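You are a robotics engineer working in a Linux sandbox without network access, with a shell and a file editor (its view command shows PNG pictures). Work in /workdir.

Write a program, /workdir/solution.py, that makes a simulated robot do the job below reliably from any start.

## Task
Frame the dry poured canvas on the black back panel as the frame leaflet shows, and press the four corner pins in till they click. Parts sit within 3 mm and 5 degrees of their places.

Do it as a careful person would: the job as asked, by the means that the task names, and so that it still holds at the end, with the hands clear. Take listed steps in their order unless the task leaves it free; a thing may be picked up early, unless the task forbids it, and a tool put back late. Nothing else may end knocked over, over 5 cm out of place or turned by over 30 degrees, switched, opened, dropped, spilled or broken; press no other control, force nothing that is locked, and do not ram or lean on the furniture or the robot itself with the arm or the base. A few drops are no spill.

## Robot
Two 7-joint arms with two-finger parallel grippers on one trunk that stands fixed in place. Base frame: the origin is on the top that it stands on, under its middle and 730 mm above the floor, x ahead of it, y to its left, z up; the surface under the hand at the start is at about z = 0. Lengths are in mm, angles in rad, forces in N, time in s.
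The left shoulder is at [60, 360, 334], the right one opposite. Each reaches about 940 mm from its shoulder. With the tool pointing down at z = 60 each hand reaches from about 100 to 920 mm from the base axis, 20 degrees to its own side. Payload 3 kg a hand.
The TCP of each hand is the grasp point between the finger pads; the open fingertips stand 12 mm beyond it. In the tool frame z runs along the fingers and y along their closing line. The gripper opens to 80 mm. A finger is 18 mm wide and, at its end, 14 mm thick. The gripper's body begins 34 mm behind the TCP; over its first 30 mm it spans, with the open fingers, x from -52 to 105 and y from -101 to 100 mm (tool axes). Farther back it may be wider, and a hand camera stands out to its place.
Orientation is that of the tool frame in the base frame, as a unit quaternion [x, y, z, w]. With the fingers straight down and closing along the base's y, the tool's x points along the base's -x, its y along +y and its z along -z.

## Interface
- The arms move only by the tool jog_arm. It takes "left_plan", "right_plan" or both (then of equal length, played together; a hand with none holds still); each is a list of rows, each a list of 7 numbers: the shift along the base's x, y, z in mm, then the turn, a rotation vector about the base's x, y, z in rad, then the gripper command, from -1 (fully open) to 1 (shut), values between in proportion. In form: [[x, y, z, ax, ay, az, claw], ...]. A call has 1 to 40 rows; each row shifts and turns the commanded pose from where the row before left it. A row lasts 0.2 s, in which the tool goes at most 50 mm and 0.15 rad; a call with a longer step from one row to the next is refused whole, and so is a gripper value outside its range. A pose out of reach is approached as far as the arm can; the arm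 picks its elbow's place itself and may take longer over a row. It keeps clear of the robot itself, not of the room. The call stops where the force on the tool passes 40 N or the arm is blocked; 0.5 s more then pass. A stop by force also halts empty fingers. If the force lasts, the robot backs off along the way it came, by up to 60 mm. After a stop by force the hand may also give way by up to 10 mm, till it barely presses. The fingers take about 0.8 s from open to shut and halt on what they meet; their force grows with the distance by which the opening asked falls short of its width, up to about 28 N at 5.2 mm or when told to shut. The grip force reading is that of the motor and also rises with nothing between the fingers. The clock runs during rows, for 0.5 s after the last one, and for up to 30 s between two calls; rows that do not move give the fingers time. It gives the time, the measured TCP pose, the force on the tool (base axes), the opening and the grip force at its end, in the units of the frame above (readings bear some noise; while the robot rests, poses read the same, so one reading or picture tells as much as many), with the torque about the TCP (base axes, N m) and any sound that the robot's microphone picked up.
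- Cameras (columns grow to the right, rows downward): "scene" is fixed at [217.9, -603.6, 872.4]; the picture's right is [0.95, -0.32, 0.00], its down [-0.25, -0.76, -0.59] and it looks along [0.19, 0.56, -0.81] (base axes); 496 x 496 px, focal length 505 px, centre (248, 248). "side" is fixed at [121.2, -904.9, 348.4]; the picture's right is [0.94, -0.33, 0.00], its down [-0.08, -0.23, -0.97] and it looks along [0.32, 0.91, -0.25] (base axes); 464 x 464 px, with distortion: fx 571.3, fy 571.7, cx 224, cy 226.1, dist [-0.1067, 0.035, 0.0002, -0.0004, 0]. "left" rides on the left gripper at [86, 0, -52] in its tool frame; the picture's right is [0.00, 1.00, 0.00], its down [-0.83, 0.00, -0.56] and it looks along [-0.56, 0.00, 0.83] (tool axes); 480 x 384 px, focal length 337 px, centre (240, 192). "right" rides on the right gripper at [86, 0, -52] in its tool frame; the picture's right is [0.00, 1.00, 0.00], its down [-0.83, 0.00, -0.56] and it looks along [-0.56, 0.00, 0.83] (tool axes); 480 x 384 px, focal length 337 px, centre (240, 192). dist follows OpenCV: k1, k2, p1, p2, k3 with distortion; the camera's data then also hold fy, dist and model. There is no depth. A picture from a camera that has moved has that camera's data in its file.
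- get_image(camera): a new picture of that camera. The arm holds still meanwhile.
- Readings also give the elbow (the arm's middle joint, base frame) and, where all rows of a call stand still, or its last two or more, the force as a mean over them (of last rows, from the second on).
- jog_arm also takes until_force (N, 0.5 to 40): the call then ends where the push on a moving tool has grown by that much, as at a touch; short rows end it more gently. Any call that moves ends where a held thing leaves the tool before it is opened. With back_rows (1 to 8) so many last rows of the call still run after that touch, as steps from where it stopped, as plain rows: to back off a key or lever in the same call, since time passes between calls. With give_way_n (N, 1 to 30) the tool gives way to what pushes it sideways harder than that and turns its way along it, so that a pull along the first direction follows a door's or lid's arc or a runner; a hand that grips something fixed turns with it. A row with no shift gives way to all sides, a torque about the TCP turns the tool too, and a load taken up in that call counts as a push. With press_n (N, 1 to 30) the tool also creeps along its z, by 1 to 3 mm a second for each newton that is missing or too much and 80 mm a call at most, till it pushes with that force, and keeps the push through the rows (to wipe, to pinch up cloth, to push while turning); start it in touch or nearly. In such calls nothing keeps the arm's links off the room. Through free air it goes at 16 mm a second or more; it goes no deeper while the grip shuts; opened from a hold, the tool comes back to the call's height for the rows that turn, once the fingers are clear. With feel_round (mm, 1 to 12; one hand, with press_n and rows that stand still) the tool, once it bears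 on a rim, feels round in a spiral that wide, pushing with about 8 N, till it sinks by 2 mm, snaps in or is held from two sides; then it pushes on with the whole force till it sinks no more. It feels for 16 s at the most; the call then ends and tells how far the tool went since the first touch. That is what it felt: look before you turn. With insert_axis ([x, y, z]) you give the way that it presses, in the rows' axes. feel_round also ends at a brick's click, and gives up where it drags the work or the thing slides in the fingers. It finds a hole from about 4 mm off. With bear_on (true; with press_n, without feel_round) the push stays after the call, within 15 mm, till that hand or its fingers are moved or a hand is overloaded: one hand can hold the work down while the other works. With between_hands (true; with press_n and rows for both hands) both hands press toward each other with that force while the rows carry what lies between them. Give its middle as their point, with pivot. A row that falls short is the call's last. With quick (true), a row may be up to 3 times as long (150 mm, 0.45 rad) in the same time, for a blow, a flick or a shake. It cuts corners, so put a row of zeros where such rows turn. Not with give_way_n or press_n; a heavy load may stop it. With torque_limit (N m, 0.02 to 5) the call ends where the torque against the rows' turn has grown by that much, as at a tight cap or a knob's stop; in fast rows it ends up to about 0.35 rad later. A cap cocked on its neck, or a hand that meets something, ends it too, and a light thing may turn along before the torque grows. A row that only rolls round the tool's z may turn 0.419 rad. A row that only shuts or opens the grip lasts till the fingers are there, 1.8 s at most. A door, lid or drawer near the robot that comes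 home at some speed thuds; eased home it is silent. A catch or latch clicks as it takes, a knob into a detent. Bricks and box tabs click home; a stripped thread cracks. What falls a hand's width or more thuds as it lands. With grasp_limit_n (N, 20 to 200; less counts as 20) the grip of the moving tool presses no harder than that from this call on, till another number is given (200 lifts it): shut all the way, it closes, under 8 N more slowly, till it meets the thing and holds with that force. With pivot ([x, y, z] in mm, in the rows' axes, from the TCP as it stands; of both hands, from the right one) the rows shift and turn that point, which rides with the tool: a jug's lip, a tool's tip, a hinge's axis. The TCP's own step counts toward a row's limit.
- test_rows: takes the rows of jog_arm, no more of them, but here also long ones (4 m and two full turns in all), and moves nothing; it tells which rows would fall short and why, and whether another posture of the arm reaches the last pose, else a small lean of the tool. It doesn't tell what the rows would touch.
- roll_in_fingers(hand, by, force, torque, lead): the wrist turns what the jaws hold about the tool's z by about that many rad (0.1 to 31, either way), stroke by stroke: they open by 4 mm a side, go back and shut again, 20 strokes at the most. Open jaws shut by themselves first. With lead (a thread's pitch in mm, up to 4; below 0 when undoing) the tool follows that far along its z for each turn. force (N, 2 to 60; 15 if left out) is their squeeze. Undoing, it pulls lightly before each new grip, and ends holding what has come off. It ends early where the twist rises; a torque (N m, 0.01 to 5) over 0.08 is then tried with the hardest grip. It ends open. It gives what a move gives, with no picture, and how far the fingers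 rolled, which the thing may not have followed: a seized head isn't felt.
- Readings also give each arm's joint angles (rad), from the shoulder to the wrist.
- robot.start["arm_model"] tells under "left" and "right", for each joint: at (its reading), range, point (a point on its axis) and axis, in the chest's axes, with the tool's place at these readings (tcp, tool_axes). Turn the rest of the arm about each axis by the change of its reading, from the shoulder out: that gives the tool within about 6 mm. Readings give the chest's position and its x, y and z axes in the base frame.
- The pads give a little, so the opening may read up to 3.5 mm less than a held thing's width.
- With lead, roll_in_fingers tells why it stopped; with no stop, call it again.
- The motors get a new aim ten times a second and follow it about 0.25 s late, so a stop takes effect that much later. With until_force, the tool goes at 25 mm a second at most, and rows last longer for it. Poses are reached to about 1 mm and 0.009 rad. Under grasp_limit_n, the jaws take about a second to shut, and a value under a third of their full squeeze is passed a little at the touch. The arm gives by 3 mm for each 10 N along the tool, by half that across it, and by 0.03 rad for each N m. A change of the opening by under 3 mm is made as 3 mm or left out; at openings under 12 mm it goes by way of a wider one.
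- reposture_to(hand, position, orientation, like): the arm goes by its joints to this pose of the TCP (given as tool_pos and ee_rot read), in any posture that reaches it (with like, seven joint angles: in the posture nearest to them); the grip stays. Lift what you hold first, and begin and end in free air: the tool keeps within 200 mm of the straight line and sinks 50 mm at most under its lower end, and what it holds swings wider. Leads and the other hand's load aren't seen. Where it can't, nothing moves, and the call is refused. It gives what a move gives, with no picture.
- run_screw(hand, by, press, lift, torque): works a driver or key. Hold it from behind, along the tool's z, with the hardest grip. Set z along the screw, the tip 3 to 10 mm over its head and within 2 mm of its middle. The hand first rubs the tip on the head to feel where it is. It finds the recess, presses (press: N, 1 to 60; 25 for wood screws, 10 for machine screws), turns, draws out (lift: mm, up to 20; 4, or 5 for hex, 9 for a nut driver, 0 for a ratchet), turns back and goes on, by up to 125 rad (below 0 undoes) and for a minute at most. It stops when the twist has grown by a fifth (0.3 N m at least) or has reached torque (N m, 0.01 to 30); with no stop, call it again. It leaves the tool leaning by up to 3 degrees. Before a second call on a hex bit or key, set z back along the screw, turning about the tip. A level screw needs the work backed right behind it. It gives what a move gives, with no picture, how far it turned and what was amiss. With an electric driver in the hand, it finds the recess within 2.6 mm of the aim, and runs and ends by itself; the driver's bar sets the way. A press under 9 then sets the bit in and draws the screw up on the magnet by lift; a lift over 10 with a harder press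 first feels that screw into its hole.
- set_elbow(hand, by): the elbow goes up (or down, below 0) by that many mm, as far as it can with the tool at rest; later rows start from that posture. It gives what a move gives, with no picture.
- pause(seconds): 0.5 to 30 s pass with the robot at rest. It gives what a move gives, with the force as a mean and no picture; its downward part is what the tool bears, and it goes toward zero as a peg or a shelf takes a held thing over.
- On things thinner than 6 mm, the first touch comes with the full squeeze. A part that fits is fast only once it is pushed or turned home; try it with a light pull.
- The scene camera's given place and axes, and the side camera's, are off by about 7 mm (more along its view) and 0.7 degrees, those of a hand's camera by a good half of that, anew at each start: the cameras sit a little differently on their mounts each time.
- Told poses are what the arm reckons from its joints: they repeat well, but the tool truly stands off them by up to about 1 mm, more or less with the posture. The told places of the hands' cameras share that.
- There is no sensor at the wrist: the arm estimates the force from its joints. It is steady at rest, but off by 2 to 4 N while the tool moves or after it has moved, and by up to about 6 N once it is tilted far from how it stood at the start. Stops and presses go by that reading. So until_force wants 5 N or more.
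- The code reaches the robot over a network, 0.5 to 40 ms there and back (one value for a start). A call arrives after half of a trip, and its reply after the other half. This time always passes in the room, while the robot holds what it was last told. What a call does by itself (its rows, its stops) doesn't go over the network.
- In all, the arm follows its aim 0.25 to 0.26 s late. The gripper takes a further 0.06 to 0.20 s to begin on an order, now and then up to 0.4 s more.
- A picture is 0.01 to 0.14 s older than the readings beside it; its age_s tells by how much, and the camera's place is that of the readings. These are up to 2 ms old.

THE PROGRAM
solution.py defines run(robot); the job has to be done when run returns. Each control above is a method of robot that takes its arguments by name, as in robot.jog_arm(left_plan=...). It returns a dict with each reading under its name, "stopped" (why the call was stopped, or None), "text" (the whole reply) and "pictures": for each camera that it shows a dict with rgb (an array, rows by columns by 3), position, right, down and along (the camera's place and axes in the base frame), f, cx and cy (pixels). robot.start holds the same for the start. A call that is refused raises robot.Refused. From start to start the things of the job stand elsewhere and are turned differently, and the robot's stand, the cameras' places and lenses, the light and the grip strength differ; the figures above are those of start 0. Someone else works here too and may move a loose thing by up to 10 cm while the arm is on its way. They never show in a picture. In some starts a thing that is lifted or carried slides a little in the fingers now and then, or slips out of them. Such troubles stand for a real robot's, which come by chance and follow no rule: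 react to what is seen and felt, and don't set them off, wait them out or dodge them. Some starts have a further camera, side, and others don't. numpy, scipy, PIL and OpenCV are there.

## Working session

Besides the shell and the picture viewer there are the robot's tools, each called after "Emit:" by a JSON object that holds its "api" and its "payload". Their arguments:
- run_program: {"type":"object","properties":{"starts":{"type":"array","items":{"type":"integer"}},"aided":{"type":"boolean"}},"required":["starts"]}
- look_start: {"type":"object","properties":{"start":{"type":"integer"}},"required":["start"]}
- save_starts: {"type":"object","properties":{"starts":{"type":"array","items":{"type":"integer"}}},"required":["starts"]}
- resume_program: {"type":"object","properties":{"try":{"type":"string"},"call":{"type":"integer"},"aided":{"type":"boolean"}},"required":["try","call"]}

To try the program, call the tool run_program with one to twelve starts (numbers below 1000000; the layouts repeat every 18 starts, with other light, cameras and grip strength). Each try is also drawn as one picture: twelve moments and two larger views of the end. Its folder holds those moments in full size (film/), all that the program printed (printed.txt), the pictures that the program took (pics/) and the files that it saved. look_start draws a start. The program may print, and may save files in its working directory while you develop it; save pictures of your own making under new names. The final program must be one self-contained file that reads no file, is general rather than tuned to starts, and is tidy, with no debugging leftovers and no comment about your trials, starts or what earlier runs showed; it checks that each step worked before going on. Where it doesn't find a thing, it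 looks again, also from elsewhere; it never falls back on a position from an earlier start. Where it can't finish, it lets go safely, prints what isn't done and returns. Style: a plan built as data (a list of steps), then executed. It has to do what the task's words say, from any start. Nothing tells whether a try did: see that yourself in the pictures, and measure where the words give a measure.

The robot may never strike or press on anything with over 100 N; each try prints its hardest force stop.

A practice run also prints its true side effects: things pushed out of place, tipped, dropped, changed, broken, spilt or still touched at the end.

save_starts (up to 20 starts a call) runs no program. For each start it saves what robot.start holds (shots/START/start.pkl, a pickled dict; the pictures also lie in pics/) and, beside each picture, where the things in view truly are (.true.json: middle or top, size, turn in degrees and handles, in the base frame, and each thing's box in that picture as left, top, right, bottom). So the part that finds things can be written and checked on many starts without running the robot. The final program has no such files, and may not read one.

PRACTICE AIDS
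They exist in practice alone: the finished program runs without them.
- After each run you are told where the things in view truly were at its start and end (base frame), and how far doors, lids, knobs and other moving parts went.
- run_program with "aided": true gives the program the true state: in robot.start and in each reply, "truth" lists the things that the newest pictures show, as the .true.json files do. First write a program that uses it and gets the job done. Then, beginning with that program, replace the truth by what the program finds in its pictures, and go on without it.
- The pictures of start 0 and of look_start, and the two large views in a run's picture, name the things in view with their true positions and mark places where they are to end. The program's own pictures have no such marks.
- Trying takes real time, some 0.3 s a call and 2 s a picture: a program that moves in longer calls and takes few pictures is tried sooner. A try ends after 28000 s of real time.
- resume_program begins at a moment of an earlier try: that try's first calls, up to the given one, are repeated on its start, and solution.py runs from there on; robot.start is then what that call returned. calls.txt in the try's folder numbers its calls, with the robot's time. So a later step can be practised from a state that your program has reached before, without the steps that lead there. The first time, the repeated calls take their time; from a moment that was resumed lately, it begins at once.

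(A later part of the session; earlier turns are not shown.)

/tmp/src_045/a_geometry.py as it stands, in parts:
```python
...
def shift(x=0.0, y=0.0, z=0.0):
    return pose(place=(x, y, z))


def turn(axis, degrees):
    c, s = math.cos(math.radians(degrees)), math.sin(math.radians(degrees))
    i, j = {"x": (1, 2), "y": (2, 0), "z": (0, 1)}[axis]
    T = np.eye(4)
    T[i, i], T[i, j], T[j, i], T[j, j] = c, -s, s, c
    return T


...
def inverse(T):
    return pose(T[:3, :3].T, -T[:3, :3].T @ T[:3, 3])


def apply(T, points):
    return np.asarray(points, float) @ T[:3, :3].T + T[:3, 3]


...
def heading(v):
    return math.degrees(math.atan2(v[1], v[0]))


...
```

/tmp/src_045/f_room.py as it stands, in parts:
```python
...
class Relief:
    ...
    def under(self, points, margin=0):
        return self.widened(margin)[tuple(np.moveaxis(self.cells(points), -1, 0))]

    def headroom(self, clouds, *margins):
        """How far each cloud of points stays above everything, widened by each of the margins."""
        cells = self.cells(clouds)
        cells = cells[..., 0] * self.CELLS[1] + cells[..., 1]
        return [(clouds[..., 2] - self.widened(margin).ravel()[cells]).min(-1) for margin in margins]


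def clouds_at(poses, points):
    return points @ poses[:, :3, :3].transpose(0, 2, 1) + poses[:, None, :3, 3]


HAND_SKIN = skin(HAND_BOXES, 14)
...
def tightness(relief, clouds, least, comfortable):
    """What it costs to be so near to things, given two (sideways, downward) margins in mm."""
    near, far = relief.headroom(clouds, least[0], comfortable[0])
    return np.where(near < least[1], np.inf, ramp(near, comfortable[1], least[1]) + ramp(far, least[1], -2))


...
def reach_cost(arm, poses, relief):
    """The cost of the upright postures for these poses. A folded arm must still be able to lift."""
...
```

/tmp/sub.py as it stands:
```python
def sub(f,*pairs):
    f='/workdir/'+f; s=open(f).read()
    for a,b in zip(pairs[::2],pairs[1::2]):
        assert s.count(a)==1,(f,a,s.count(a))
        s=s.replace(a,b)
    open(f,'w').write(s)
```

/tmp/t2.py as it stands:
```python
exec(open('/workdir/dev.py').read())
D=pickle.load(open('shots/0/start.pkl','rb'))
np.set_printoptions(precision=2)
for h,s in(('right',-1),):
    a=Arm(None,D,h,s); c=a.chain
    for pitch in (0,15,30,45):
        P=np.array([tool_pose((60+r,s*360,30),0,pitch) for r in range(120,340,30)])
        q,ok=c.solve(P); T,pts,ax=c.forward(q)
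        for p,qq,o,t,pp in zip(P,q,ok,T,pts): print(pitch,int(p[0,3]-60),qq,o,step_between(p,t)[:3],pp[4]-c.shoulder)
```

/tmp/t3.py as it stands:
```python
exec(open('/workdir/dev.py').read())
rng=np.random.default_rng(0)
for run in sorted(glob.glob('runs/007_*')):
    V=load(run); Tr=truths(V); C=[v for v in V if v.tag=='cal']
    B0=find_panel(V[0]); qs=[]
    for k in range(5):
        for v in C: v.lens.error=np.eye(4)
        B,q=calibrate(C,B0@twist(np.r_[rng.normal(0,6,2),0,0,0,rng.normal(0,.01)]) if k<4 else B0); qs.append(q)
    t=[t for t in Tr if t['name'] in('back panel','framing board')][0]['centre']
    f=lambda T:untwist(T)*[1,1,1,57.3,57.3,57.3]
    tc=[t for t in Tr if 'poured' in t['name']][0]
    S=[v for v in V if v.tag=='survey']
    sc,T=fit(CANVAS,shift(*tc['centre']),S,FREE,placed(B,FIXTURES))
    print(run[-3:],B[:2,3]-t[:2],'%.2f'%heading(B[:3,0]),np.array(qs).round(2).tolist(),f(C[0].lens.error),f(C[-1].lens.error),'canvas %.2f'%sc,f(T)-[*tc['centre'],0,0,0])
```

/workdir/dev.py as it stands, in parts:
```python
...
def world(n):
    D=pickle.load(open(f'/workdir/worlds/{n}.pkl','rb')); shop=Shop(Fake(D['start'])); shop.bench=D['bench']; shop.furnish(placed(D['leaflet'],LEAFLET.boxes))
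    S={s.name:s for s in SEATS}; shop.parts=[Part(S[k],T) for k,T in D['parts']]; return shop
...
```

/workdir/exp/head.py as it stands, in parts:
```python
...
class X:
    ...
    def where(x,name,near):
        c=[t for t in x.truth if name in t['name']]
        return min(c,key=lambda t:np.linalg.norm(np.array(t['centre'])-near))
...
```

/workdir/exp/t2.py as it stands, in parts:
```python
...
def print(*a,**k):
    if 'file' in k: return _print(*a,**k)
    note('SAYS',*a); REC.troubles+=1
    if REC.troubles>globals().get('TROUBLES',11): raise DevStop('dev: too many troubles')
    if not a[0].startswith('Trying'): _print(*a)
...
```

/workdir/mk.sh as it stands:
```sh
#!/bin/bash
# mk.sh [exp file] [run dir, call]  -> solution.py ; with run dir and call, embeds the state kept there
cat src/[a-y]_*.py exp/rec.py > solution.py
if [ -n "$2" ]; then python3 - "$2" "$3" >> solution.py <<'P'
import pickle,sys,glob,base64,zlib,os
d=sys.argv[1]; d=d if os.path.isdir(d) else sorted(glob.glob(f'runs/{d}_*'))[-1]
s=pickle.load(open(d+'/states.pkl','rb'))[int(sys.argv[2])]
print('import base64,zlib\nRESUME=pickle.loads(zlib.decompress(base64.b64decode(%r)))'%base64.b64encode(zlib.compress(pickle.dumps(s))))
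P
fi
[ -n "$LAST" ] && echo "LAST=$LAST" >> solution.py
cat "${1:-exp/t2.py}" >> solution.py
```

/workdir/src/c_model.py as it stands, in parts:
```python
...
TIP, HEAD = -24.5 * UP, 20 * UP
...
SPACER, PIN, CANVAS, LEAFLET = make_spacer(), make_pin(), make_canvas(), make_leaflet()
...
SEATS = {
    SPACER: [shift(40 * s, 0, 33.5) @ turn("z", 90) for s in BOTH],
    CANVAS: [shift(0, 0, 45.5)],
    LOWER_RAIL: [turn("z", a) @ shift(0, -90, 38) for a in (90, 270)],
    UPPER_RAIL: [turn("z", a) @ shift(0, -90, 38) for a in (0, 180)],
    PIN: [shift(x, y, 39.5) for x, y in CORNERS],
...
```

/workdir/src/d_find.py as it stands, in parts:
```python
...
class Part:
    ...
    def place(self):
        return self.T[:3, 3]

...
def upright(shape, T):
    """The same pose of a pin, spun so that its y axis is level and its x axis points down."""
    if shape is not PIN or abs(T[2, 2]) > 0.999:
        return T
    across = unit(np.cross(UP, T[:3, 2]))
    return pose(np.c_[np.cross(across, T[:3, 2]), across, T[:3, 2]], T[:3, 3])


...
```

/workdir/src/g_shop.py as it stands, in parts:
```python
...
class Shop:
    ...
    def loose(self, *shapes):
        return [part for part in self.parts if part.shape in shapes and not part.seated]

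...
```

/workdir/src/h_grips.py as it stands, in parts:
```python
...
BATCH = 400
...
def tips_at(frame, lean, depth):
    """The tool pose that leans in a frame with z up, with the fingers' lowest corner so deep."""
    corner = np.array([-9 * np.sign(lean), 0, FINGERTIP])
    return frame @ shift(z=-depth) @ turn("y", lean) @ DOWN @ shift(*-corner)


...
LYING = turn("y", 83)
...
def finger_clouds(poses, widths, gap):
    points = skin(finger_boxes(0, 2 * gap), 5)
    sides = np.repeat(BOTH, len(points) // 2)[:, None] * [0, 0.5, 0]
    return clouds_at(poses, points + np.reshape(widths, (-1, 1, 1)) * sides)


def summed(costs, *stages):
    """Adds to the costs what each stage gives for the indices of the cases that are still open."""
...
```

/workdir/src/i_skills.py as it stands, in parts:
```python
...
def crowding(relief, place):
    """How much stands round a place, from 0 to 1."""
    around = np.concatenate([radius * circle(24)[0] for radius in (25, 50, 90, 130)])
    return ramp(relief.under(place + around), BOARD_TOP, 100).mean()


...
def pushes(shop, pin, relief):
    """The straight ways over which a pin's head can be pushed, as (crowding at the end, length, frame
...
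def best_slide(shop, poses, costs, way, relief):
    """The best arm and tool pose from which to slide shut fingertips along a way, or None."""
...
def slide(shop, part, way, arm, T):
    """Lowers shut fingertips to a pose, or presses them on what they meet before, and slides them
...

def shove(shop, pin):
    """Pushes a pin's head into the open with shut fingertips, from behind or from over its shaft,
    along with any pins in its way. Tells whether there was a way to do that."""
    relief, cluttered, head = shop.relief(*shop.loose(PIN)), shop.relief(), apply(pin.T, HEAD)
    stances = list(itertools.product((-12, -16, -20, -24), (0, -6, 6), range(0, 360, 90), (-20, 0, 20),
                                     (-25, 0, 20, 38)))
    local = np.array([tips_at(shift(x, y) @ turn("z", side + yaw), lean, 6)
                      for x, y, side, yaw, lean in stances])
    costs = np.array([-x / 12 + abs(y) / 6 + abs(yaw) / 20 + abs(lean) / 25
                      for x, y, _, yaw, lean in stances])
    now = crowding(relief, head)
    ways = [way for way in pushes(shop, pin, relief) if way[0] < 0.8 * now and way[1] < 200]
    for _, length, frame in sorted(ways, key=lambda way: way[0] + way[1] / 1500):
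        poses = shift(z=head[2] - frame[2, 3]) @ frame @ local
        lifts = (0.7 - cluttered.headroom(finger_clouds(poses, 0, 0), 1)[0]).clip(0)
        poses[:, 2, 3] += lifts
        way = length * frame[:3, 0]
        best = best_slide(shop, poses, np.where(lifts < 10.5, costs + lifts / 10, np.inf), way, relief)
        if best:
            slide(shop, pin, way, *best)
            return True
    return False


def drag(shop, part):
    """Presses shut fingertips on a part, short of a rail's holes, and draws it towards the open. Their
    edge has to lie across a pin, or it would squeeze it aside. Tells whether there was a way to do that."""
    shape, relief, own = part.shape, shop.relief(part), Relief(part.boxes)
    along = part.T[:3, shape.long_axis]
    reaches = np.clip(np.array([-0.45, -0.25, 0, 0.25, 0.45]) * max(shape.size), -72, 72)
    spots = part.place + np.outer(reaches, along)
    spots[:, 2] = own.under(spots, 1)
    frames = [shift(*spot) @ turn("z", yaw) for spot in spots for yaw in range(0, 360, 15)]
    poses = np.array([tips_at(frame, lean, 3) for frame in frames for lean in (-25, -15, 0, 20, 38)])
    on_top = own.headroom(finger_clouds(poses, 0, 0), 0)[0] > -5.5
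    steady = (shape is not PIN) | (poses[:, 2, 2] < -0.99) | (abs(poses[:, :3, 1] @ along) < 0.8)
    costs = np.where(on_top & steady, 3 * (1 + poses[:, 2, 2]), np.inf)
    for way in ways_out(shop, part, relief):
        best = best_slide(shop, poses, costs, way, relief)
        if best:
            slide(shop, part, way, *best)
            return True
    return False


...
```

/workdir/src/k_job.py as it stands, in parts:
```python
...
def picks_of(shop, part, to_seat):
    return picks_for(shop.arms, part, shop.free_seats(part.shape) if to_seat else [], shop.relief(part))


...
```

```bash
cd /workdir; cat > /tmp/t/cover.py <<'E'
from dev import *
import dev
def framed(L):
    shop=world(L); shop.parts=[]
    for s in (SPACER,CANVAS,LOWER_RAIL,UPPER_RAIL):
        for S in SEATS[s]:
            p=Part(s,shop.bench@S); p.seated=True; shop.parts.append(p)
    shop.within_reach=lambda arm,T: True
    for a in shop.arms: a.reaches=lambda T: True
    return shop
def drop_pin(shop,rng,xr=(-260,230),yr=(-300,300)):
    relief=shop.relief()
    while 1:
        x,y=rng.uniform(*xr),rng.uniform(*yr)
        T=shop.bench@shift(x,y)@turn('z',rng.uniform(0,360))@LYING
        pts=apply(T,PIN.skin); h=relief.under(pts)
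        if np.ptp(h)<1.5 and h.max()<60:
            return Part(PIN,upright(PIN,shift(z=(h-pts[:,2]).max())@T))
def verdict(shop,pin):
    got=[]
    dev.slide=lambda *a:got.append(a)
    shop.parts.append(pin)
    try:
        p=next(dev.picks_of(shop,pin,True),None)
        if p and p.cost-p.detour<5.5: return 'pick'
        if dev.shove(shop,pin): return 'shove'
        if p: return 'hard'
        if dev.drag(shop,pin): return 'drag'
        return 'NONE'
    finally: shop.parts.remove(pin)
if __name__=='__main__':
    for L in range(18):
        shop=framed(L); B=inverse(shop.bench)@shop.backdrop[0][0]
        print(L,shop.bench[:2,3].round(),'foot',apply(B,(-157,0,3)).round(),round(heading(B[:3,1])-90))
    rng=np.random.default_rng(int(sys.argv[1])); t=time.time(); C=collections.Counter()
    while time.time()-t<float(sys.argv[2]):
        L=rng.integers(18); shop=framed(L)
        for _ in range(6):
            pin=drop_pin(shop,rng); v=verdict(shop,pin); C[v]+=1
            if v in('NONE','drag'): print(v,L,apply(inverse(shop.bench),pin.place).round(),'base',pin.place[:2].round(),'head dir',round(heading(pin.T[:3,2])),flush=True)
    print(C)
E
(./py /tmp/t/cover.py 1 240 > /tmp/t/c1.txt &) ; ./py /tmp/t/cover.py 2 240 > /tmp/t/c2.txt; sleep 25; cat /tmp/t/c1.txt; tail -n +19 /tmp/t/c2.txt
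```

```text
0 [352. -52.] foot [177. -23.  -0.] 2
1 [353. -52.] foot [190. -39.  -0.] -2
2 [303.  97.] foot [193.   1.  -0.] 0
3 [353. -53.] foot [188.  78.  -0.] 0
4 [353. -52.] foot [191.  -4.  -0.] 1
5 [353. -51.] foot [175.   8.  -0.] 2
6 [303.  -2.] foot [168.  25.  -0.] -2
7 [303.  48.] foot [190.  -7.  -0.] 0
8 [353.  48.] foot [182. -42.  -0.] 0
9 [353.  49.] foot [184.  88.  -0.] -1
10 [303.  98.] foot [187.  12.  -0.] -3
11 [303.  -2.] foot [187. -25.  -0.] 0
12 [353.  98.] foot [196. -23.  -0.] -1
13 [352.  -2.] foot [189.  30.  -0.] -1
14 [353.  48.] foot [196. -27.  -0.] 0
15 [353. -52.] foot [155. -85.  -0.] 0
16 [354.  48.] foot [191.  -1.  -0.] 0
17 [304. -52.] foot [180.  24.  -0.] 1
NONE 8 [-181.  282.    6.] base [169. 329.] head dir -174
NONE 9 [170. -17.   6.] base [522.  32.] head dir 99
NONE 7 [-161.  293.    6.] base [140. 340.] head dir -87
NONE 14 [-214.  278.    6.] base [139. 326.] head dir -89
NONE 14 [-220.  256.    6.] base [134. 304.] head dir -136
NONE 14 [-192.  290.    6.] base [161. 338.] head dir 1
NONE 10 [-156.  167.    6.] base [148. 266.] head dir 100
NONE 2 [-157.  295.    6.] base [145. 392.] head dir -98
NONE 6 [-258.  244.    6.] base [ 43. 240.] head dir -118
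NONE 6 [-168.  -31.    6.] base [135. -34.] head dir -52
Counter({'pick': 103, 'hard': 9, 'shove': 6, 'NONE': 2})
```

```bash
cd /workdir; tail -3 /tmp/t/c1.txt; cat > /tmp/t/cover2.py <<'E'
sys=__import__('sys'); sys.path.insert(0,'/tmp/t')
from cover import *
rng=np.random.default_rng(int(sys.argv[1])); t=time.time(); C=collections.Counter()
while time.time()-t<float(sys.argv[2]):
    L=rng.integers(18)
    if L==15: continue
    shop=framed(L); foot=apply(inverse(shop.bench)@shop.backdrop[0][0],(-157,0,3))
    for _ in range(4):
        pin=drop_pin(shop,rng,(150,foot[0]-3),(-200,200)); t0=time.time(); v=verdict(shop,pin); C[v]+=1
        print(v,L,foot[:2].round(),apply(inverse(shop.bench),pin.place).round(),'head dir',round(heading(pin.T[:3,2])),'%.0fs'%(time.time()-t0),flush=True)
print(C)
E
(./py /tmp/t/cover2.py 1 150 > /tmp/t/c1.txt &) ; ./py /tmp/t/cover2.py 2 150 > /tmp/t/c2.txt; sleep 30; cat /tmp/t/c1.txt /tmp/t/c2.txt | sort | cut -c1-80
```

```text
NONE 2 [-157.  295.    6.] base [145. 392.] head dir -98
NONE 8 [-214.  245.    6.] base [137. 291.] head dir -88
Counter({'pick': 91, 'NONE': 9, 'shove': 4, 'hard': 4})
Counter({'pick': 64, 'NONE': 24, 'shove': 9, 'hard': 4, 'drag': 3})
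Counter({'pick': 79, 'NONE': 18, 'hard': 5, 'shove': 3, 'drag': 3})
NONE 0 [177. -23.] [ 160. -142.    6.] head dir -63 4s
NONE 0 [177. -23.] [156.  51.   6.] head dir -71 3s
NONE 0 [177. -23.] [160.  69.   6.] head dir 100 5s
NONE 0 [177. -23.] [161. -53.   6.] head dir -57 1s
NONE 0 [177. -23.] [163.  72.   6.] head dir 115 3s
NONE 0 [177. -23.] [165. -71.   6.] head dir 82 4s
NONE 0 [177. -23.] [165. -88.   6.] head dir -104 5s
NONE 0 [177. -23.] [169. -13.   6.] head dir 99 5s
NONE 1 [190. -39.] [164. -64.   6.] head dir -45 2s
NONE 1 [190. -39.] [165. -15.   6.] head dir -42 3s
NONE 10 [187.  12.] [163.  66.   6.] head dir 51 3s
NONE 10 [187.  12.] [166. -58.   6.] head dir 68 6s
NONE 12 [196. -23.] [185.  19.   6.] head dir -75 6s
NONE 14 [196. -27.] [169. -11.   6.] head dir -35 2s
NONE 16 [191.  -1.] [ 175. -111.    6.] head dir -71 8s
NONE 16 [191.  -1.] [169.  81.   6.] head dir -48 2s
NONE 16 [191.  -1.] [171. -53.   6.] head dir -48 3s
NONE 16 [191.  -1.] [172.  43.   6.] head dir -45 2s
NONE 17 [180.  24.] [168. 103.   6.] head dir 102 5s
NONE 17 [180.  24.] [174. -32.   6.] head dir 96 5s
NONE 3 [188.  78.] [175.  44.   6.] head dir -81 8s
NONE 3 [188.  78.] [185. -85.   6.] head dir -93 7s
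NONE 5 [175.   8.] [154. 131.   6.] head dir -72 4s
NONE 5 [175.   8.] [159. -35.   6.] head dir 97 5s
NONE 5 [175.   8.] [163. -35.   6.] head dir -88 6s
NONE 6 [168.  25.] [153. -73.   6.] head dir -89 5s
NONE 6 [168.  25.] [157.  50.   6.] head dir 93 5s
NONE 6 [168.  25.] [158. 110.   6.] head dir -76 4s
NONE 6 [168.  25.] [160.  44.   6.] head dir 93 5s
NONE 6 [168.  25.] [160.  73.   6.] head dir -90 6s
NONE 6 [168.  25.] [161. -28.   6.] head dir 101 2s
NONE 6 [168.  25.] [161. 103.   6.] head dir -106 3s
NONE 8 [182. -42.] [159. -31.   6.] head dir -62 3s
NONE 8 [182. -42.] [169. -13.   6.] head dir 67 5s
NONE 8 [182. -42.] [171.  16.   6.] head dir 100 6s
NONE 8 [182. -42.] [173.  42.   6.] head dir 76 5s
NONE 8 [182. -42.] [174. -27.   6.] head dir -84 6s
NONE 8 [182. -42.] [177. -22.   6.] head dir 100 5s
NONE 8 [182. -42.] [179. -79.   6.] head dir 96 6s
NONE 9 [184.  88.] [166. 101.   6.] head dir 53 2s
NONE 9 [184.  88.] [175. -93.   6.] head dir 102 4s
NONE 9 [184.  88.] [177. -11.   6.] head dir 99 5s
drag 16 [191.  -1.] [166.   2.   6.] head dir 55 4s
drag 16 [191.  -1.] [171. -75.   6.] head dir -57 3s
drag 16 [191.  -1.] [175.  88.   6.] head dir -59 5s
drag 17 [180.  24.] [ 167. -131.    6.] head dir 122 2s
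drag 17 [180.  24.] [165.  72.   6.] head dir -121 2s
drag 9 [184.  88.] [158. -94.   6.] head dir 104 5s
hard 0 [177. -23.] [156. -86.   6.] head dir -93 1s
hard 13 [189.  30.] [169. 120.   6.] head dir -39 1s
hard 14 [196. -27.] [ 172. -110.    6.] head dir 34 1s
hard 16 [191.  -1.] [167. 122.   6.] head dir 44 2s
hard 3 [188.  78.] [ 164. -138.    6.] head dir 54 4s
hard 3 [188.  78.] [184.  84.   6.] head dir -94 1s
hard 3 [188.  78.] [184. -93.   6.] head dir 93 1s
hard 7 [190.  -7.] [ 167. -105.    6.] head dir 60 2s
hard 7 [190.  -7.] [ 168. -115.    6.] head dir 48 1s
pick 0 [177. -23.] [ 154. -185.    6.] head dir -83 0s
pick 0 [177. -23.] [ 156. -171.    6.] head dir 93 0s
pick 0 [177. -23.] [ 159. -156.    6.] head dir 74 1s
pick 0 [177. -23.] [ 159. -198.    6.] head dir 95 1s
pick 0 [177. -23.] [ 160. -181.    6.] head dir 88 1s
pick 0 [177. -23.] [ 168. -152.    6.] head dir 78 1s
pick 0 [177. -23.] [ 169. -156.    6.] head dir -108 0s
pick 0 [177. -23.] [155. 198.   6.] head dir 88 0s
pick 0 [177. -23.] [157. 185.   6.] head dir 95 0s
pick 0 [177. -23.] [161. 101.   6.] head dir 73 0s
pick 0 [177. -23.] [167. 178.   6.] head dir 85 1s
pick 1 [190. -39.] [ 162. -127.    6.] head dir -95 0s
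pick 1 [190. -39.] [ 162. -191.    6.] head dir -63 1s
pick 1 [190. -39.] [160. -24.   6.] head dir 80 0s
pick 1 [190. -39.] [179. 135.   6.] head dir 125 0s
pick 10 [187.  12.] [ 158. -170.    6.] head dir -92 0s
pick 10 [187.  12.] [ 165. -126.    6.] head dir 113 0s
pick 10 [187.  12.] [164.  83.   6.] head dir -97 1s
pick 10 [187.  12.] [165. 140.   6.] head dir 63 1s
pick 10 [187.  12.] [166.  98.   6.] head dir 83 0s
pick 10 [187.  12.] [167. 157.   6.] head dir 88 0s
pick 10 [187.  12.] [167. 165.   6.] head dir -95 0s
pick 10 [187.  12.] [168. 174.   6.] head dir 67 1s
pick 10 [187.  12.] [170. -62.   6.] head dir -106 0s
pick 10 [187.  12.] [174. 189.   6.] head dir 35 1s
pick 11 [187. -25.] [ 158. -107.    6.] head dir 90 0s
pick 11 [187. -25.] [ 160. -147.    6.] head dir 93 1s
pick 11 [187. -25.] [ 168. -108.    6.] head dir 76 0s
pick 11 [187. -25.] [ 169. -115.    6.] head dir -80 0s
pick 11 [187. -25.] [ 172. -121.    6.] head dir 88 0s
pick 11 [187. -25.] [162. 178.   6.] head dir -68 0s
pick 11 [187. -25.] [172. -33.   6.] head dir -83 0s
pick 12 [196. -23.] [ 169. -141.    6.] head dir -27 0s
pick 12 [196. -23.] [ 178. -140.    6.] head dir -88 1s
pick 12 [196. -23.] [ 178. -162.    6.] head dir 70 0s
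pick 12 [196. -23.] [162. -10.   6.] head dir 79 0s
pick 12 [196. -23.] [166. -21.   6.] head dir -70 1s
pick 12 [196. -23.] [171.  70.   6.] head dir -75 1s
pick 12 [196. -23.] [174.  85.   6.] head dir 69 0s
pick 12 [196. -23.] [174. 108.   6.] head dir 23 0s
pick 12 [196. -23.] [185. -51.   6.] head dir 94 1s
pick 13 [189.  30.] [154.   5.   6.] head dir -75 1s
pick 13 [189.  30.] [158. 140.   6.] head dir -104 1s
pick 13 [189.  30.] [159.  45.   6.] head dir -61 1s
pick 13 [189.  30.] [161. -50.   6.] head dir 93 1s
pick 13 [189.  30.] [170. 195.   6.] head dir 106 0s
pick 13 [189.  30.] [178. 180.   6.] head dir 81 1s
pick 14 [196. -27.] [ 151. -181.    6.] head dir 83 0s
pick 14 [196. -27.] [ 165. -114.    6.] head dir 63 1s
pick 14 [196. -27.] [ 171. -117.    6.] head dir 156 1s
pick 14 [196. -27.] [161. -45.   6.] head dir 111 1s
pick 14 [196. -27.] [163. -15.   6.] head dir -72 1s
pick 14 [196. -27.] [166. 143.   6.] head dir -80 0s
pick 14 [196. -27.] [169. 148.   6.] head dir 82 0s
pick 14 [196. -27.] [171. -70.   6.] head dir -77 1s
pick 14 [196. -27.] [174.  95.   6.] head dir -113 1s
pick 14 [196. -27.] [174. -31.   6.] head dir 73 1s
pick 14 [196. -27.] [181.  30.   6.] head dir -76 0s
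pick 14 [196. -27.] [188. 200.   6.] head dir -17 0s
pick 16 [191.  -1.] [ 155. -126.    6.] head dir -79 1s
pick 16 [191.  -1.] [ 167. -147.    6.] head dir 91 1s
pick 16 [191.  -1.] [ 169. -128.    6.] head dir -64 1s
pick 16 [191.  -1.] [ 173. -190.    6.] head dir -118 1s
pick 16 [191.  -1.] [ 175. -102.    6.] head dir -83 1s
pick 16 [191.  -1.] [ 186. -107.    6.] head dir -99 1s
pick 16 [191.  -1.] [162.  77.   6.] head dir 64 1s
pick 16 [191.  -1.] [163. -53.   6.] head dir 88 0s
pick 16 [191.  -1.] [164. 156.   6.] head dir 118 1s
pick 16 [191.  -1.] [168. -63.   6.] head dir -21 0s
pick 16 [191.  -1.] [168. 197.   6.] head dir -108 0s
pick 16 [191.  -1.] [169. 115.   6.] head dir 130 1s
pick 16 [191.  -1.] [169. 151.   6.] head dir 48 1s
pick 16 [191.  -1.] [172.  20.   6.] head dir -72 0s
pick 16 [191.  -1.] [175. -36.   6.] head dir -92 0s
pick 16 [191.  -1.] [176. -56.   6.] head dir 96 1s
pick 16 [191.  -1.] [176. 170.   6.] head dir -75 0s
pick 16 [191.  -1.] [178. 199.   6.] head dir -93 0s
pick 16 [191.  -1.] [185.  31.   6.] head dir 97 1s
pick 17 [180.  24.] [ 177. -183.    6.] head dir -62 1s
pick 17 [180.  24.] [156.  25.   6.] head dir -80 0s
pick 17 [180.  24.] [158.  -2.   6.] head dir -77 1s
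pick 17 [180.  24.] [160. -69.   6.] head dir -102 0s
pick 2 [193.   1.] [ 160. -136.    6.] head dir 65 1s
pick 2 [193.   1.] [ 179. -176.    6.] head dir 104 1s
pick 2 [193.   1.] [161. -32.   6.] head dir 96 0s
pick 2 [193.   1.] [164.  58.   6.] head dir 79 0s
pick 2 [193.   1.] [167. 181.   6.] head dir -114 1s
pick 2 [193.   1.] [180. 184.   6.] head dir 83 1s
pick 2 [193.   1.] [182. -88.   6.] head dir 83 1s
pick 3 [188.  78.] [ 166. -117.    6.] head dir -77 1s
pick 3 [188.  78.] [ 179. -153.    6.] head dir -12 1s
pick 3 [188.  78.] [161. 167.   6.] head dir -98 0s
pick 3 [188.  78.] [164. 124.   6.] head dir 100 1s
pick 3 [188.  78.] [166. 180.   6.] head dir -87 0s
pick 3 [188.  78.] [169.  80.   6.] head dir -108 1s
pick 3 [188.  78.] [174. 157.   6.] head dir 87 0s
pick 4 [191.  -4.] [ 154. -158.    6.] head dir 72 1s
pick 4 [191.  -4.] [ 171. -140.    6.] head dir 155 1s
pick 4 [191.  -4.] [173.  91.   6.] head dir 67 0s
pick 5 [175.   8.] [ 158. -121.    6.] head dir -71 0s
pick 5 [175.   8.] [ 162. -137.    6.] head dir 79 0s
pick 5 [175.   8.] [ 162. -181.    6.] head dir -53 0s
pick 5 [175.   8.] [ 170. -193.    6.] head dir 109 1s
pick 5 [175.   8.] [154. 195.   6.] head dir -87 1s
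pick 5 [175.   8.] [155. 181.   6.] head dir -95 1s
pick 5 [175.   8.] [156. 113.   6.] head dir 90 1s
pick 5 [175.   8.] [161. 105.   6.] head dir 79 1s
pick 5 [175.   8.] [161. 189.   6.] head dir 103 1s
pick 6 [168.  25.] [ 154. -109.    6.] head dir -82 0s
pick 6 [168.  25.] [157. 186.   6.] head dir -89 1s
pick 6 [168.  25.] [160. 178.   6.] head dir -70 1s
pick 6 [168.  25.] [163. 168.   6.] head dir 92 0s
pick 6 [168.  25.] [164. 146.   6.] head dir 89 0s
pick 7 [190.  -7.] [ 168. -127.    6.] head dir -72 0s
pick 7 [190.  -7.] [ 182. -150.    6.] head dir -96 1s
pick 7 [190.  -7.] [154. -90.   6.] head dir -84 0s
pick 7 [190.  -7.] [157. -43.   6.] head dir 84 0s
pick 7 [190.  -7.] [162. -19.   6.] head dir -100 1s
pick 7 [190.  -7.] [163.  69.   6.] head dir -96 0s
pick 7 [190.  -7.] [163. 129.   6.] head dir -98 1s
pick 7 [190.  -7.] [164. -43.   6.] head dir -98 1s
pick 7 [190.  -7.] [166. -23.   6.] head dir -104 1s
pick 7 [190.  -7.] [167. -15.   6.] head dir -75 1s
pick 7 [190.  -7.] [169. 114.   6.] head dir 106 1s
pick 7 [190.  -7.] [172. -26.   6.] head dir 83 1s
pick 7 [190.  -7.] [175. -52.   6.] head dir -105 1s
pick 7 [190.  -7.] [186. 195.   6.] head dir 89 1s
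pick 8 [182. -42.] [ 173. -195.    6.] head dir 107 1s
pick 8 [182. -42.] [158. 100.   6.] head dir 101 1s
pick 8 [182. -42.] [159.  45.   6.] head dir 103 0s
pick 8 [182. -42.] [160.  -6.   6.] head dir 73 0s
pick 8 [182. -42.] [167. 130.   6.] head dir 103 1s
pick 8 [182. -42.] [169. 176.   6.] head dir 115 1s
pick 8 [182. -42.] [170. 140.   6.] head dir -128 1s
pick 8 [182. -42.] [177. 185.   6.] head dir 22 1s
pick 9 [184.  88.] [ 166. -142.    6.] head dir -102 1s
pick 9 [184.  88.] [ 170. -181.    6.] head dir 25 0s
pick 9 [184.  88.] [ 171. -137.    6.] head dir 139 1s
pick 9 [184.  88.] [ 176. -178.    6.] head dir 139 0s
pick 9 [184.  88.] [ 179. -191.    6.] head dir 43 0s
pick 9 [184.  88.] [154.  49.   6.] head dir -80 0s
pick 9 [184.  88.] [156. 121.   6.] head dir 69 0s
pick 9 [184.  88.] [167.  48.   6.] head dir 90 0s
shove 1 [190. -39.] [ 167. -163.    6.] head dir -133 1s
shove 1 [190. -39.] [178. -54.   6.] head dir -124 1s
shove 11 [187. -25.] [ 173. -118.    6.] head dir 127 1s
shove 12 [196. -23.] [167.   8.   6.] head dir 136 1s
shove 12 [196. -23.] [175.  17.   6.] head dir 151 1s
shove 13 [189.  30.] [ 164. -160.    6.] head dir 53 1s
shove 14 [196. -27.] [176.   5.   6.] head dir 133 1s
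shove 14 [196. -27.] [179. -78.   6.] head dir -134 1s
shove 16 [191.  -1.] [ 168. -135.    6.] head dir -46 1s
shove 2 [193.   1.] [173.  18.   6.] head dir 134 1s
shove 4 [191.  -4.] [175. -31.   6.] head dir -132 1s
shove 8 [182. -42.] [172.  15.   6.] head dir 119 1s
```

```bash
cd /workdir; cat /tmp/t/c1.txt /tmp/t/c2.txt | grep -E '^(NONE|drag)' > /tmp/t/hardcases.txt; cat > /tmp/t/cover3.py <<'E'
import sys,re; sys.path.insert(0,'/tmp/t')
from cover import *
C=collections.Counter(); out=[]
for line in open('/tmp/t/hardcases.txt').readlines()[int(sys.argv[1])::2]:
    L,fx,fy,x,y,z,h,_=map(float,re.findall(r'-?\d+',line)); shop=framed(int(L))
    T=shift(*apply(shop.bench,(x,y,0))[:2])@turn('z',h)@LYING; T=shift(z=-apply(T,PIN.skin)[:,2].min())@T
    t0=time.time(); v=verdict(shop,Part(PIN,upright(PIN,T))); C[v]+=1; out.append('%s(%d,%d,%d,%d)%.0fs'%(v,fx,x,y,h,time.time()-t0))
print(C,*sorted(out))
E
cp -r src /tmp/src_047; rm -rf /tmp/srcx; cp -r src /tmp/srcx; python3 - <<'E'
import sys; sys.path.insert(0,'/tmp')
from sub import sub
sub('/tmp/srcx/i_skills.py','''(-12, -16, -20, -24), (0, -6, 6), range(0, 360, 90), (-20, 0, 20),
                                     (-25, 0, 20, 38)))''','''(-12, -16, -20, -24), (0, -6, 6, -11, 11), range(0, 360, 90),
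                                     (-20, -10, 0, 10, 20), (-25, -12, -5, 0, 20, 38)))''')
E
(SRC=/tmp/srcx ./py /tmp/t/cover3.py 0 > /tmp/t/d1.txt &) ; SRC=/tmp/srcx ./py /tmp/t/cover3.py 1; sleep 20; cat /tmp/t/d1.txt
```

```text
Counter({'NONE': 19, 'drag': 2, 'pick': 2, 'shove': 1}) NONE(168,157,50,93)3s NONE(168,158,110,-76)3s NONE(168,160,44,93)3s NONE(168,161,103,-106)2s NONE(177,156,51,-71)3s NONE(177,160,-142,-63)3s NONE(177,169,-13,99)3s NONE(180,168,103,102)4s NONE(182,169,-13,67)3s NONE(182,179,-79,96)3s NONE(184,177,-11,99)4s NONE(187,163,66,51)2s NONE(188,185,-85,-93)5s NONE(190,164,-64,-45)1s NONE(191,169,81,-48)2s NONE(191,171,-53,-48)2s NONE(191,172,43,-45)2s NONE(191,175,-111,-71)5s NONE(196,169,-11,-35)1s drag(180,165,72,-121)1s drag(184,158,-94,104)4s pick(175,159,-35,97)0s pick(196,185,19,-75)0s shove(182,171,16,100)1s
Counter({'NONE': 19, 'drag': 4, 'hard': 1}) NONE(168,153,-73,-89)3s NONE(168,160,73,-90)4s NONE(168,161,-28,101)1s NONE(175,154,131,-72)3s NONE(175,163,-35,-88)4s NONE(177,160,69,100)3s NONE(177,161,-53,-57)1s NONE(177,163,72,115)2s NONE(177,165,-71,82)3s NONE(177,165,-88,-104)3s NONE(180,174,-32,96)4s NONE(182,173,42,76)4s NONE(182,174,-27,-84)4s NONE(182,177,-22,100)3s NONE(184,166,101,53)1s NONE(184,175,-93,102)4s NONE(187,166,-58,68)4s NONE(188,175,44,-81)5s NONE(190,165,-15,-42)2s drag(180,167,-131,122)2s drag(191,166,2,55)2s drag(191,171,-75,-57)3s drag(191,175,88,-59)3s hard(182,159,-31,-62)1sTraceback (most recent call last):
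  File "<stdin>", line 3, in <module>
  File "/tmp/sub.py", line 2, in sub
    f='/workdir/'+f; s=open(f).read()
                       ~~~~^^^
FileNotFoundError: [Errno 2] No such file or directory: '/workdir//tmp/srcx/i_skills.py'
```

```bash
cd /workdir; python3 - <<'E'
import sys; sys.path.insert(0,'/tmp')
from sub import sub
sub('../tmp/srcx/i_skills.py','''(-12, -16, -20, -24), (0, -6, 6), range(0, 360, 90), (-20, 0, 20),
                                     (-25, 0, 20, 38)))''','''(-12, -16, -20, -24), (0, -6, 6, -11, 11), range(0, 360, 90),
                                     (-20, -10, 0, 10, 20), (-25, -12, -5, 0, 20, 38)))''')
E
(SRC=/tmp/srcx ./py /tmp/t/cover3.py 0 > /tmp/t/d1.txt &) ; SRC=/tmp/srcx ./py /tmp/t/cover3.py 1; sleep 20; cat /tmp/t/d1.txt
```

```text
Counter({'NONE': 15, 'shove': 5, 'drag': 2, 'pick': 2}) NONE(168,157,50,93)3s NONE(168,158,110,-76)3s NONE(168,160,44,93)3s NONE(168,161,103,-106)3s NONE(177,156,51,-71)3s NONE(177,169,-13,99)4s NONE(182,169,-13,67)4s NONE(182,179,-79,96)5s NONE(184,177,-11,99)6s NONE(188,185,-85,-93)7s NONE(190,164,-64,-45)3s NONE(191,169,81,-48)5s NONE(191,171,-53,-48)4s NONE(191,172,43,-45)4s NONE(196,169,-11,-35)4s drag(180,165,72,-121)2s drag(184,158,-94,104)5s pick(175,159,-35,97)0s pick(196,185,19,-75)0s shove(177,160,-142,-63)1s shove(180,168,103,102)1s shove(182,171,16,100)1s shove(187,163,66,51)1s shove(191,175,-111,-71)2s
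Counter({'NONE': 15, 'shove': 6, 'drag': 3}) NONE(168,153,-73,-89)3s NONE(168,160,73,-90)4s NONE(168,161,-28,101)1s NONE(175,154,131,-72)3s NONE(177,160,69,100)4s NONE(177,161,-53,-57)2s NONE(177,165,-71,82)4s NONE(180,174,-32,96)6s NONE(182,173,42,76)5s NONE(182,174,-27,-84)5s NONE(182,177,-22,100)6s NONE(184,166,101,53)3s NONE(184,175,-93,102)6s NONE(187,166,-58,68)5s NONE(190,165,-15,-42)4s drag(180,167,-131,122)3s drag(191,171,-75,-57)5s drag(191,175,88,-59)7s shove(175,163,-35,-88)1s shove(177,163,72,115)1s shove(177,165,-88,-104)1s shove(182,159,-31,-62)1s shove(188,175,44,-81)1s shove(191,166,2,55)3s
```

```bash
cd /workdir; python3 - <<'E'
import sys; sys.path.insert(0,'/tmp')
from sub import sub
sub('../tmp/srcx/i_skills.py','''if way[0] < 0.8 * now and way[1] < 200]''','''if way[0] < 1.2 * now]''',
'''        if best:
            slide(shop, pin, way, *best)''','''        if best:
            print('%d@%d %.2f'%(length,heading(way),_/now),end=' ')
            slide(shop, pin, way, *best)''')
E
(SRC=/tmp/srcx ./py /tmp/t/cover3.py 0 > /tmp/t/d1.txt &) ; SRC=/tmp/srcx ./py /tmp/t/cover3.py 1; sleep 30; cat /tmp/t/d1.txt
```

```text
220@90 0.08 220@-79 0.04 160@-89 0.14 160@-89 0.14 160@90 0.23 45@-89 1.03 220@89 0.14 Counter({'NONE': 15, 'shove': 7, 'pick': 2}) NONE(168,157,50,93)6s NONE(168,158,110,-76)5s NONE(168,160,44,93)6s NONE(168,161,103,-106)5s NONE(177,156,51,-71)6s NONE(177,169,-13,99)7s NONE(182,169,-13,67)8s NONE(182,179,-79,96)9s NONE(184,177,-11,99)9s NONE(188,185,-85,-93)9s NONE(190,164,-64,-45)8s NONE(191,169,81,-48)9s NONE(191,171,-53,-48)7s NONE(191,172,43,-45)7s NONE(196,169,-11,-35)11s pick(175,159,-35,97)0s pick(196,185,19,-75)0s shove(177,160,-142,-63)1s shove(180,165,72,-121)2s shove(180,168,103,102)1s shove(182,171,16,100)1s shove(184,158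,-94,104)3s shove(187,163,66,51)2s shove(191,175,-111,-71)2s
220@-89 0.39 220@-89 0.08 160@90 0.19 45@90 1.20 220@90 0.26 220@-90 0.12 220@-90 0.18 Counter({'NONE': 15, 'shove': 7, 'drag': 2}) NONE(168,153,-73,-89)5s NONE(168,160,73,-90)6s NONE(168,161,-28,101)3s NONE(175,154,131,-72)6s NONE(177,160,69,100)7s NONE(177,161,-53,-57)5s NONE(177,165,-71,82)9s NONE(180,174,-32,96)10s NONE(182,173,42,76)9s NONE(182,174,-27,-84)9s NONE(182,177,-22,100)9s NONE(184,166,101,53)7s NONE(184,175,-93,102)8s NONE(187,166,-58,68)9s NONE(190,165,-15,-42)9s drag(191,171,-75,-57)10s drag(191,175,88,-59)10s shove(175,163,-35,-88)1s shove(177,163,72,115)1s shove(177,165,-88,-104)1s shove(180,167,-131,122)5s shove(182,159,-31,-62)2s shove(188,175,44,-81)1s shove(191,166,2,55)1s
```

```bash
cd /workdir; cat > /tmp/t/a.py <<'E'
import sys; sys.path.insert(0,'/tmp/t')
from cover import *
for L,x,y,h in((14,169,-11,-35),(16,172,43,-45),(8,173,42,76),(6,157,50,93)):
    shop=framed(L); T=shift(*apply(shop.bench,(x,y,0))[:2])@turn('z',h)@LYING; T=shift(z=-apply(T,PIN.skin)[:,2].min())@T
    pin=Part(PIN,upright(PIN,T)); shop.parts.append(pin)
    relief, cluttered, head = shop.relief(*shop.loose(PIN)), shop.relief(), apply(pin.T, HEAD)
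    print(L,'head',apply(inverse(shop.bench),head),[(l,round(heading(f[:3,0]))) for c,l,f in pushes(shop,pin,relief)])
    st=list(itertools.product((-12,-16,-20,-24),(0,-6,6,-11,11),range(0,360,90),(-20,-10,0,10,20),(-25,-12,-5,0,20,38)))
    local=np.array([tips_at(shift(x, y) @ turn("z", side + yaw), lean, 6) for x, y, side, yaw, lean in st])
    for a in (90,-90):
        frame=shift(*head)@turn('z',a+heading(shop.bench[:3,0])); poses=frame@local
        lifts=(0.7 - cluttered.headroom(finger_clouds(poses, 0, 0), 1)[0]).clip(0); poses[:,2,3]+=lifts
        hand=relief.headroom(clouds_at(poses,HAND_SKIN),2)[0]; fing=relief.headroom(finger_clouds(poses,0,0),2)[0]
        sc=np.minimum(np.minimum(hand-1.5,fing-.7),10.5-lifts)
        for k in np.argsort(-sc)[:2]: print('  ',a,st[k],'lift %.1f hand %.1f fing %.1f'%(lifts[k],hand[k],fing[k]),[reach_cost(A,poses[k][None],relief) for A in shop.arms])
E
./py /tmp/t/a.py
```

```text
14 head [185.3 -22.4   8. ] [(220, 90), (220, -90), (160, -100), (160, 100), (45, 130), (45, -130), (110, 100), (110, -100), (75, -110), (160, 90), (160, -90), (75, 110), (45, -120), (45, 120), (45, -110), (75, -100), (45, 110), (75, 100), (110, -90), (45, -100), (110, 90), (45, 100), (75, -90), (45, -90), (75, 90), (45, 90), (45, -80), (45, 80)]
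   90 (-20, 11, 90, 20, 20) lift 10.8 hand 1.1 fing 12.8 [array([1.]), array([0.])]
   90 (-16, 11, 90, 20, 20) lift 10.9 hand 1.2 fing 12.9 [array([1.]), array([0.])]
   -90 (-20, -11, 270, 0, 20) lift 10.6 hand 2.7 fing 12.6 [array([0.2]), array([inf])]
   -90 (-16, -11, 270, 0, 20) lift 10.9 hand 2.9 fing 12.9 [array([0.2]), array([inf])]
16 head [186.  29.   8.] [(220, 90), (160, 100), (160, 90), (110, 100), (220, -90), (160, -100), (45, 140), (75, 110), (45, 130), (45, -140), (110, -100), (45, 120), (45, -130), (75, -110), (45, -120), (75, 100), (45, 110), (110, 90), (45, -110), (75, -100), (45, 100), (160, -90), (45, -100), (75, 90), (110, -90), (45, 90), (75, -90), (45, -90)]
   90 (-20, 0, 90, 0, 38) lift 11.7 hand -1.7 fing 6.7 [array([inf]), array([inf])]
   90 (-16, 6, 270, 0, -12) lift 14.0 hand -2.1 fing 5.2 [array([0.1]), array([0.4])]
   -90 (-20, 0, 270, 0, 38) lift 13.9 hand 0.5 fing 8.9 [array([0.2]), array([1.])]
   -90 (-16, -11, 90, 0, 0) lift 14.0 hand -1.7 fing 16.0 [array([0.2]), array([0.])]
8 head [178.   61.2   8. ] [(220, 90), (160, 90), (110, 100), (110, 90), (75, 110), (75, 100), (45, 120), (75, 90), (45, 110), (45, 100), (75, -110), (45, 90), (45, -120), (110, -100), (75, -100), (45, -110), (220, -90), (45, -100), (45, -90), (160, -90), (75, -90), (110, -90)]
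   90 (-12, 11, 270, 0, -12) lift 13.4 hand -1.7 fing 13.2 [array([0.2]), array([0.7])]
   90 (-16, 11, 270, 0, -12) lift 13.0 hand -2.1 fing 12.8 [array([0.2]), array([0.7])]
   -90 (-12, -6, 90, -10, -12) lift 13.8 hand -2.3 fing 1.5 [array([0.2]), array([1.])]
   -90 (-12, -11, 90, 10, -12) lift 13.8 hand -2.3 fing 10.2 [array([0.2]), array([0.6])]
6 head [156.1  69.8   8. ] [(220, 90), (160, 90), (110, 90), (75, 90), (220, -90), (45, 90), (75, 80), (45, 80), (160, -90), (45, -90), (75, -90), (110, -90), (45, -80)]
   90 (-24, 11, 270, -10, -5) lift 10.7 hand 2.3 fing 0.7 [array([0.1]), array([0.4])]
   90 (-24, 11, 270, 0, -5) lift 10.7 hand 5.8 fing 0.7 [array([0.1]), array([0.3])]
   -90 (-20, -11, 90, 0, -5) lift 10.7 hand 5.5 fing 0.7 [array([0.2]), array([0.6])]
   -90 (-20, -11, 90, 10, -5) lift 10.7 hand 5.5 fing 0.7 [array([0.2]), array([0.5])]
```

```bash
cd /workdir; rm -rf /tmp/srcx; python3 - <<'E'
s=open('/workdir/src/i_skills.py').read()
a=s.index('def shove(shop, pin):'); b=s.index('def drag(shop, part):')
new='''def shove(shop, pin):
    """Pushes a pin into the open with shut fingertips, by its head if they get at that, along with any
    pins in its way. Tells whether there was a way to do that."""
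    relief, cluttered, head = shop.relief(*shop.loose(PIN)), shop.relief(), apply(pin.T, HEAD)
    stances = np.array(list(itertools.product((12, 16, 20, 24, 32, 42), (0, -6, 6, -11, 11, -17, 17),
                                              range(0, 360, 90), range(-20, 21, 10), (-25, -12, -5, 0, 20, 38))))
    local = np.array([tips_at(shift(-behind, aside) @ turn("z", side + yaw), lean, 6)
                      for behind, aside, side, yaw, lean in stances])
    now = crowding(relief, head)
    ways = [way for way in pushes(shop, pin, relief) if way[0] < 0.8 * now]
    for _, length, frame in sorted(ways, key=lambda way: way[0] + way[1] / 1500 + (way[1] > 200)):
        poses, way = shift(z=head[2] - frame[2, 3]) @ frame @ local, length * frame[:3, 0]
        lifts = (0.7 - cluttered.headroom(finger_clouds(poses, 0, 0), 1)[0]).clip(0)
        poses[:, 2, 3] += lifts
        core = apply(inverse(frame) @ pin.T, PIN.core)
        meets = ((abs(stances[:, 1:2] - core[:, 1]) < 8) & (lifts[:, None] < core[:, 2] + 3)).any(1)
        costs = np.where(meets, abs(stances) @ (1 / 12, 1 / 6, 0, 1 / 20, 1 / 25) + lifts / 10, np.inf)
        free = summed(costs, lambda k: tightness(relief, clouds_at(poses[k], HAND_SKIN), (2, 1.5), (10, 10)))
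        likely = np.argsort(free)[:2 * BATCH]
        best = best_slide(shop, poses[likely], np.where(free < np.inf, costs, np.inf)[likely], way, relief)
        if best:
            slide(shop, pin, way, *best)
            return True
    return False


'''
open('/workdir/src/i_skills.py','w').write(s[:a]+new+s[b:])
E
(./py /tmp/t/cover3.py 0 > /tmp/t/d1.txt &) ; ./py /tmp/t/cover3.py 1; sleep 20; cat /tmp/t/d1.txt
```

```text
Counter({'shove': 20, 'NONE': 2, 'pick': 2}) NONE(168,158,110,-76)6s NONE(182,179,-79,96)10s pick(175,159,-35,97)0s pick(196,185,19,-75)0s shove(168,157,50,93)1s shove(168,160,44,93)2s shove(168,161,103,-106)2s shove(177,156,51,-71)1s shove(177,160,-142,-63)2s shove(177,169,-13,99)2s shove(180,165,72,-121)1s shove(180,168,103,102)2s shove(182,169,-13,67)2s shove(182,171,16,100)1s shove(184,158,-94,104)1s shove(184,177,-11,99)6s shove(187,163,66,51)2s shove(188,185,-85,-93)3s shove(190,164,-64,-45)4s shove(191,169,81,-48)2s shove(191,171,-53,-48)3s shove(191,172,43,-45)8s shove(191,175,-111,-71)2s shove(196,169,-11,-35)5s
Counter({'shove': 20, 'NONE': 4}) NONE(168,153,-73,-89)6s NONE(177,161,-53,-57)4s NONE(182,173,42,76)9s NONE(182,174,-27,-84)8s shove(168,160,73,-90)1s shove(168,161,-28,101)1s shove(175,154,131,-72)2s shove(175,163,-35,-88)1s shove(177,160,69,100)2s shove(177,163,72,115)2s shove(177,165,-71,82)1s shove(177,165,-88,-104)2s shove(180,167,-131,122)1s shove(180,174,-32,96)2s shove(182,159,-31,-62)1s shove(182,177,-22,100)2s shove(184,166,101,53)2s shove(184,175,-93,102)1s shove(187,166,-58,68)2s shove(188,175,44,-81)1s shove(190,165,-15,-42)6s shove(191,166,2,55)2s shove(191,171,-75,-57)2s shove(191,175,88,-59)10s
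```

```bash
cd /workdir; python3 - <<'E'
import sys; sys.path.insert(0,'/tmp')
from sub import sub
sub('src/i_skills.py','(lifts[:, None] < core[:, 2] + 3)','(lifts[:, None] < core[:, 2] - 0.5)',
'''    stances = np.array(list(itertools.product((12, 16, 20, 24, 32, 42), (0, -6, 6, -11, 11, -17, 17),
                                              range(0, 360, 90), range(-20, 21, 10), (-25, -12, -5, 0, 20, 38))))
''','''    stances = itertools.product((12, 16, 20, 24, 32, 42), (0, -6, 6, -11, 11, -17, 17), range(0, 360, 90),
                                range(-20, 21, 10), (-25, -12, -5, 0, 20, 38))
    stances = np.array(list(stances))
''')
E
(./py /tmp/t/cover3.py 0 > /tmp/t/d1.txt &) ; ./py /tmp/t/cover3.py 1 | grep -oE 'Counter.*\}\)|NONE\S*' | tr '\n' ' '; sleep 20; cat /tmp/t/d1.txt | grep -oE 'Counter.*\}\)|NONE\S*' | tr '\n' ' '
```

```text
Counter({'shove': 15, 'NONE': 7, 'pick': 2}) NONE(168,158,110,-76)5s NONE(177,169,-13,99)6s NONE(182,169,-13,67)7s NONE(182,179,-79,96)8s NONE(184,177,-11,99)9s NONE(188,185,-85,-93)8s NONE(191,172,43,-45)7s 
```

```bash
cd /workdir; sleep 10; cat /tmp/t/d1.txt | grep -oE 'Counter.*\}\)|NONE\S*' | tr '\n' ' '; ./mk.sh exp/t3.py; python3 -c "
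import ast;ast.parse(open('solution.py').read())"; awk 'length>110' src/*.py
```

```text
Counter({'NONE': 13, 'shove': 9, 'drag': 2}) NONE(168,153,-73,-89)5s NONE(168,160,73,-90)5s NONE(168,161,-28,101)3s NONE(175,154,131,-72)4s NONE(177,161,-53,-57)3s NONE(177,165,-71,82)6s NONE(180,174,-32,96)8s NONE(182,173,42,76)8s NONE(182,174,-27,-84)7s NONE(182,177,-22,100)8s NONE(184,166,101,53)5s NONE(184,175,-93,102)7s NONE(187,166,-58,68)6s 
```

```bash
cd /workdir; python3 - <<'E'
import sys; sys.path.insert(0,'/tmp')
from sub import sub
sub('src/i_skills.py','(lifts[:, None] < core[:, 2] - 0.5)','(lifts[:, None] < core[:, 2] + graze)',
'''    for _, length, frame in sorted(ways, key=lambda way: way[0] + way[1] / 1500 + (way[1] > 200)):
''','''    ways.sort(key=lambda way: way[0] + way[1] / 1500 + (way[1] > 200))
    for graze, (_, length, frame) in itertools.product((-0.5, 1), ways):
''')
E
./mk.sh exp/t3.py; awk 'length>110' src/*.py; (./py /tmp/t/cover3.py 0 > /tmp/t/d1.txt &); echo ok
```

```text
ok
```

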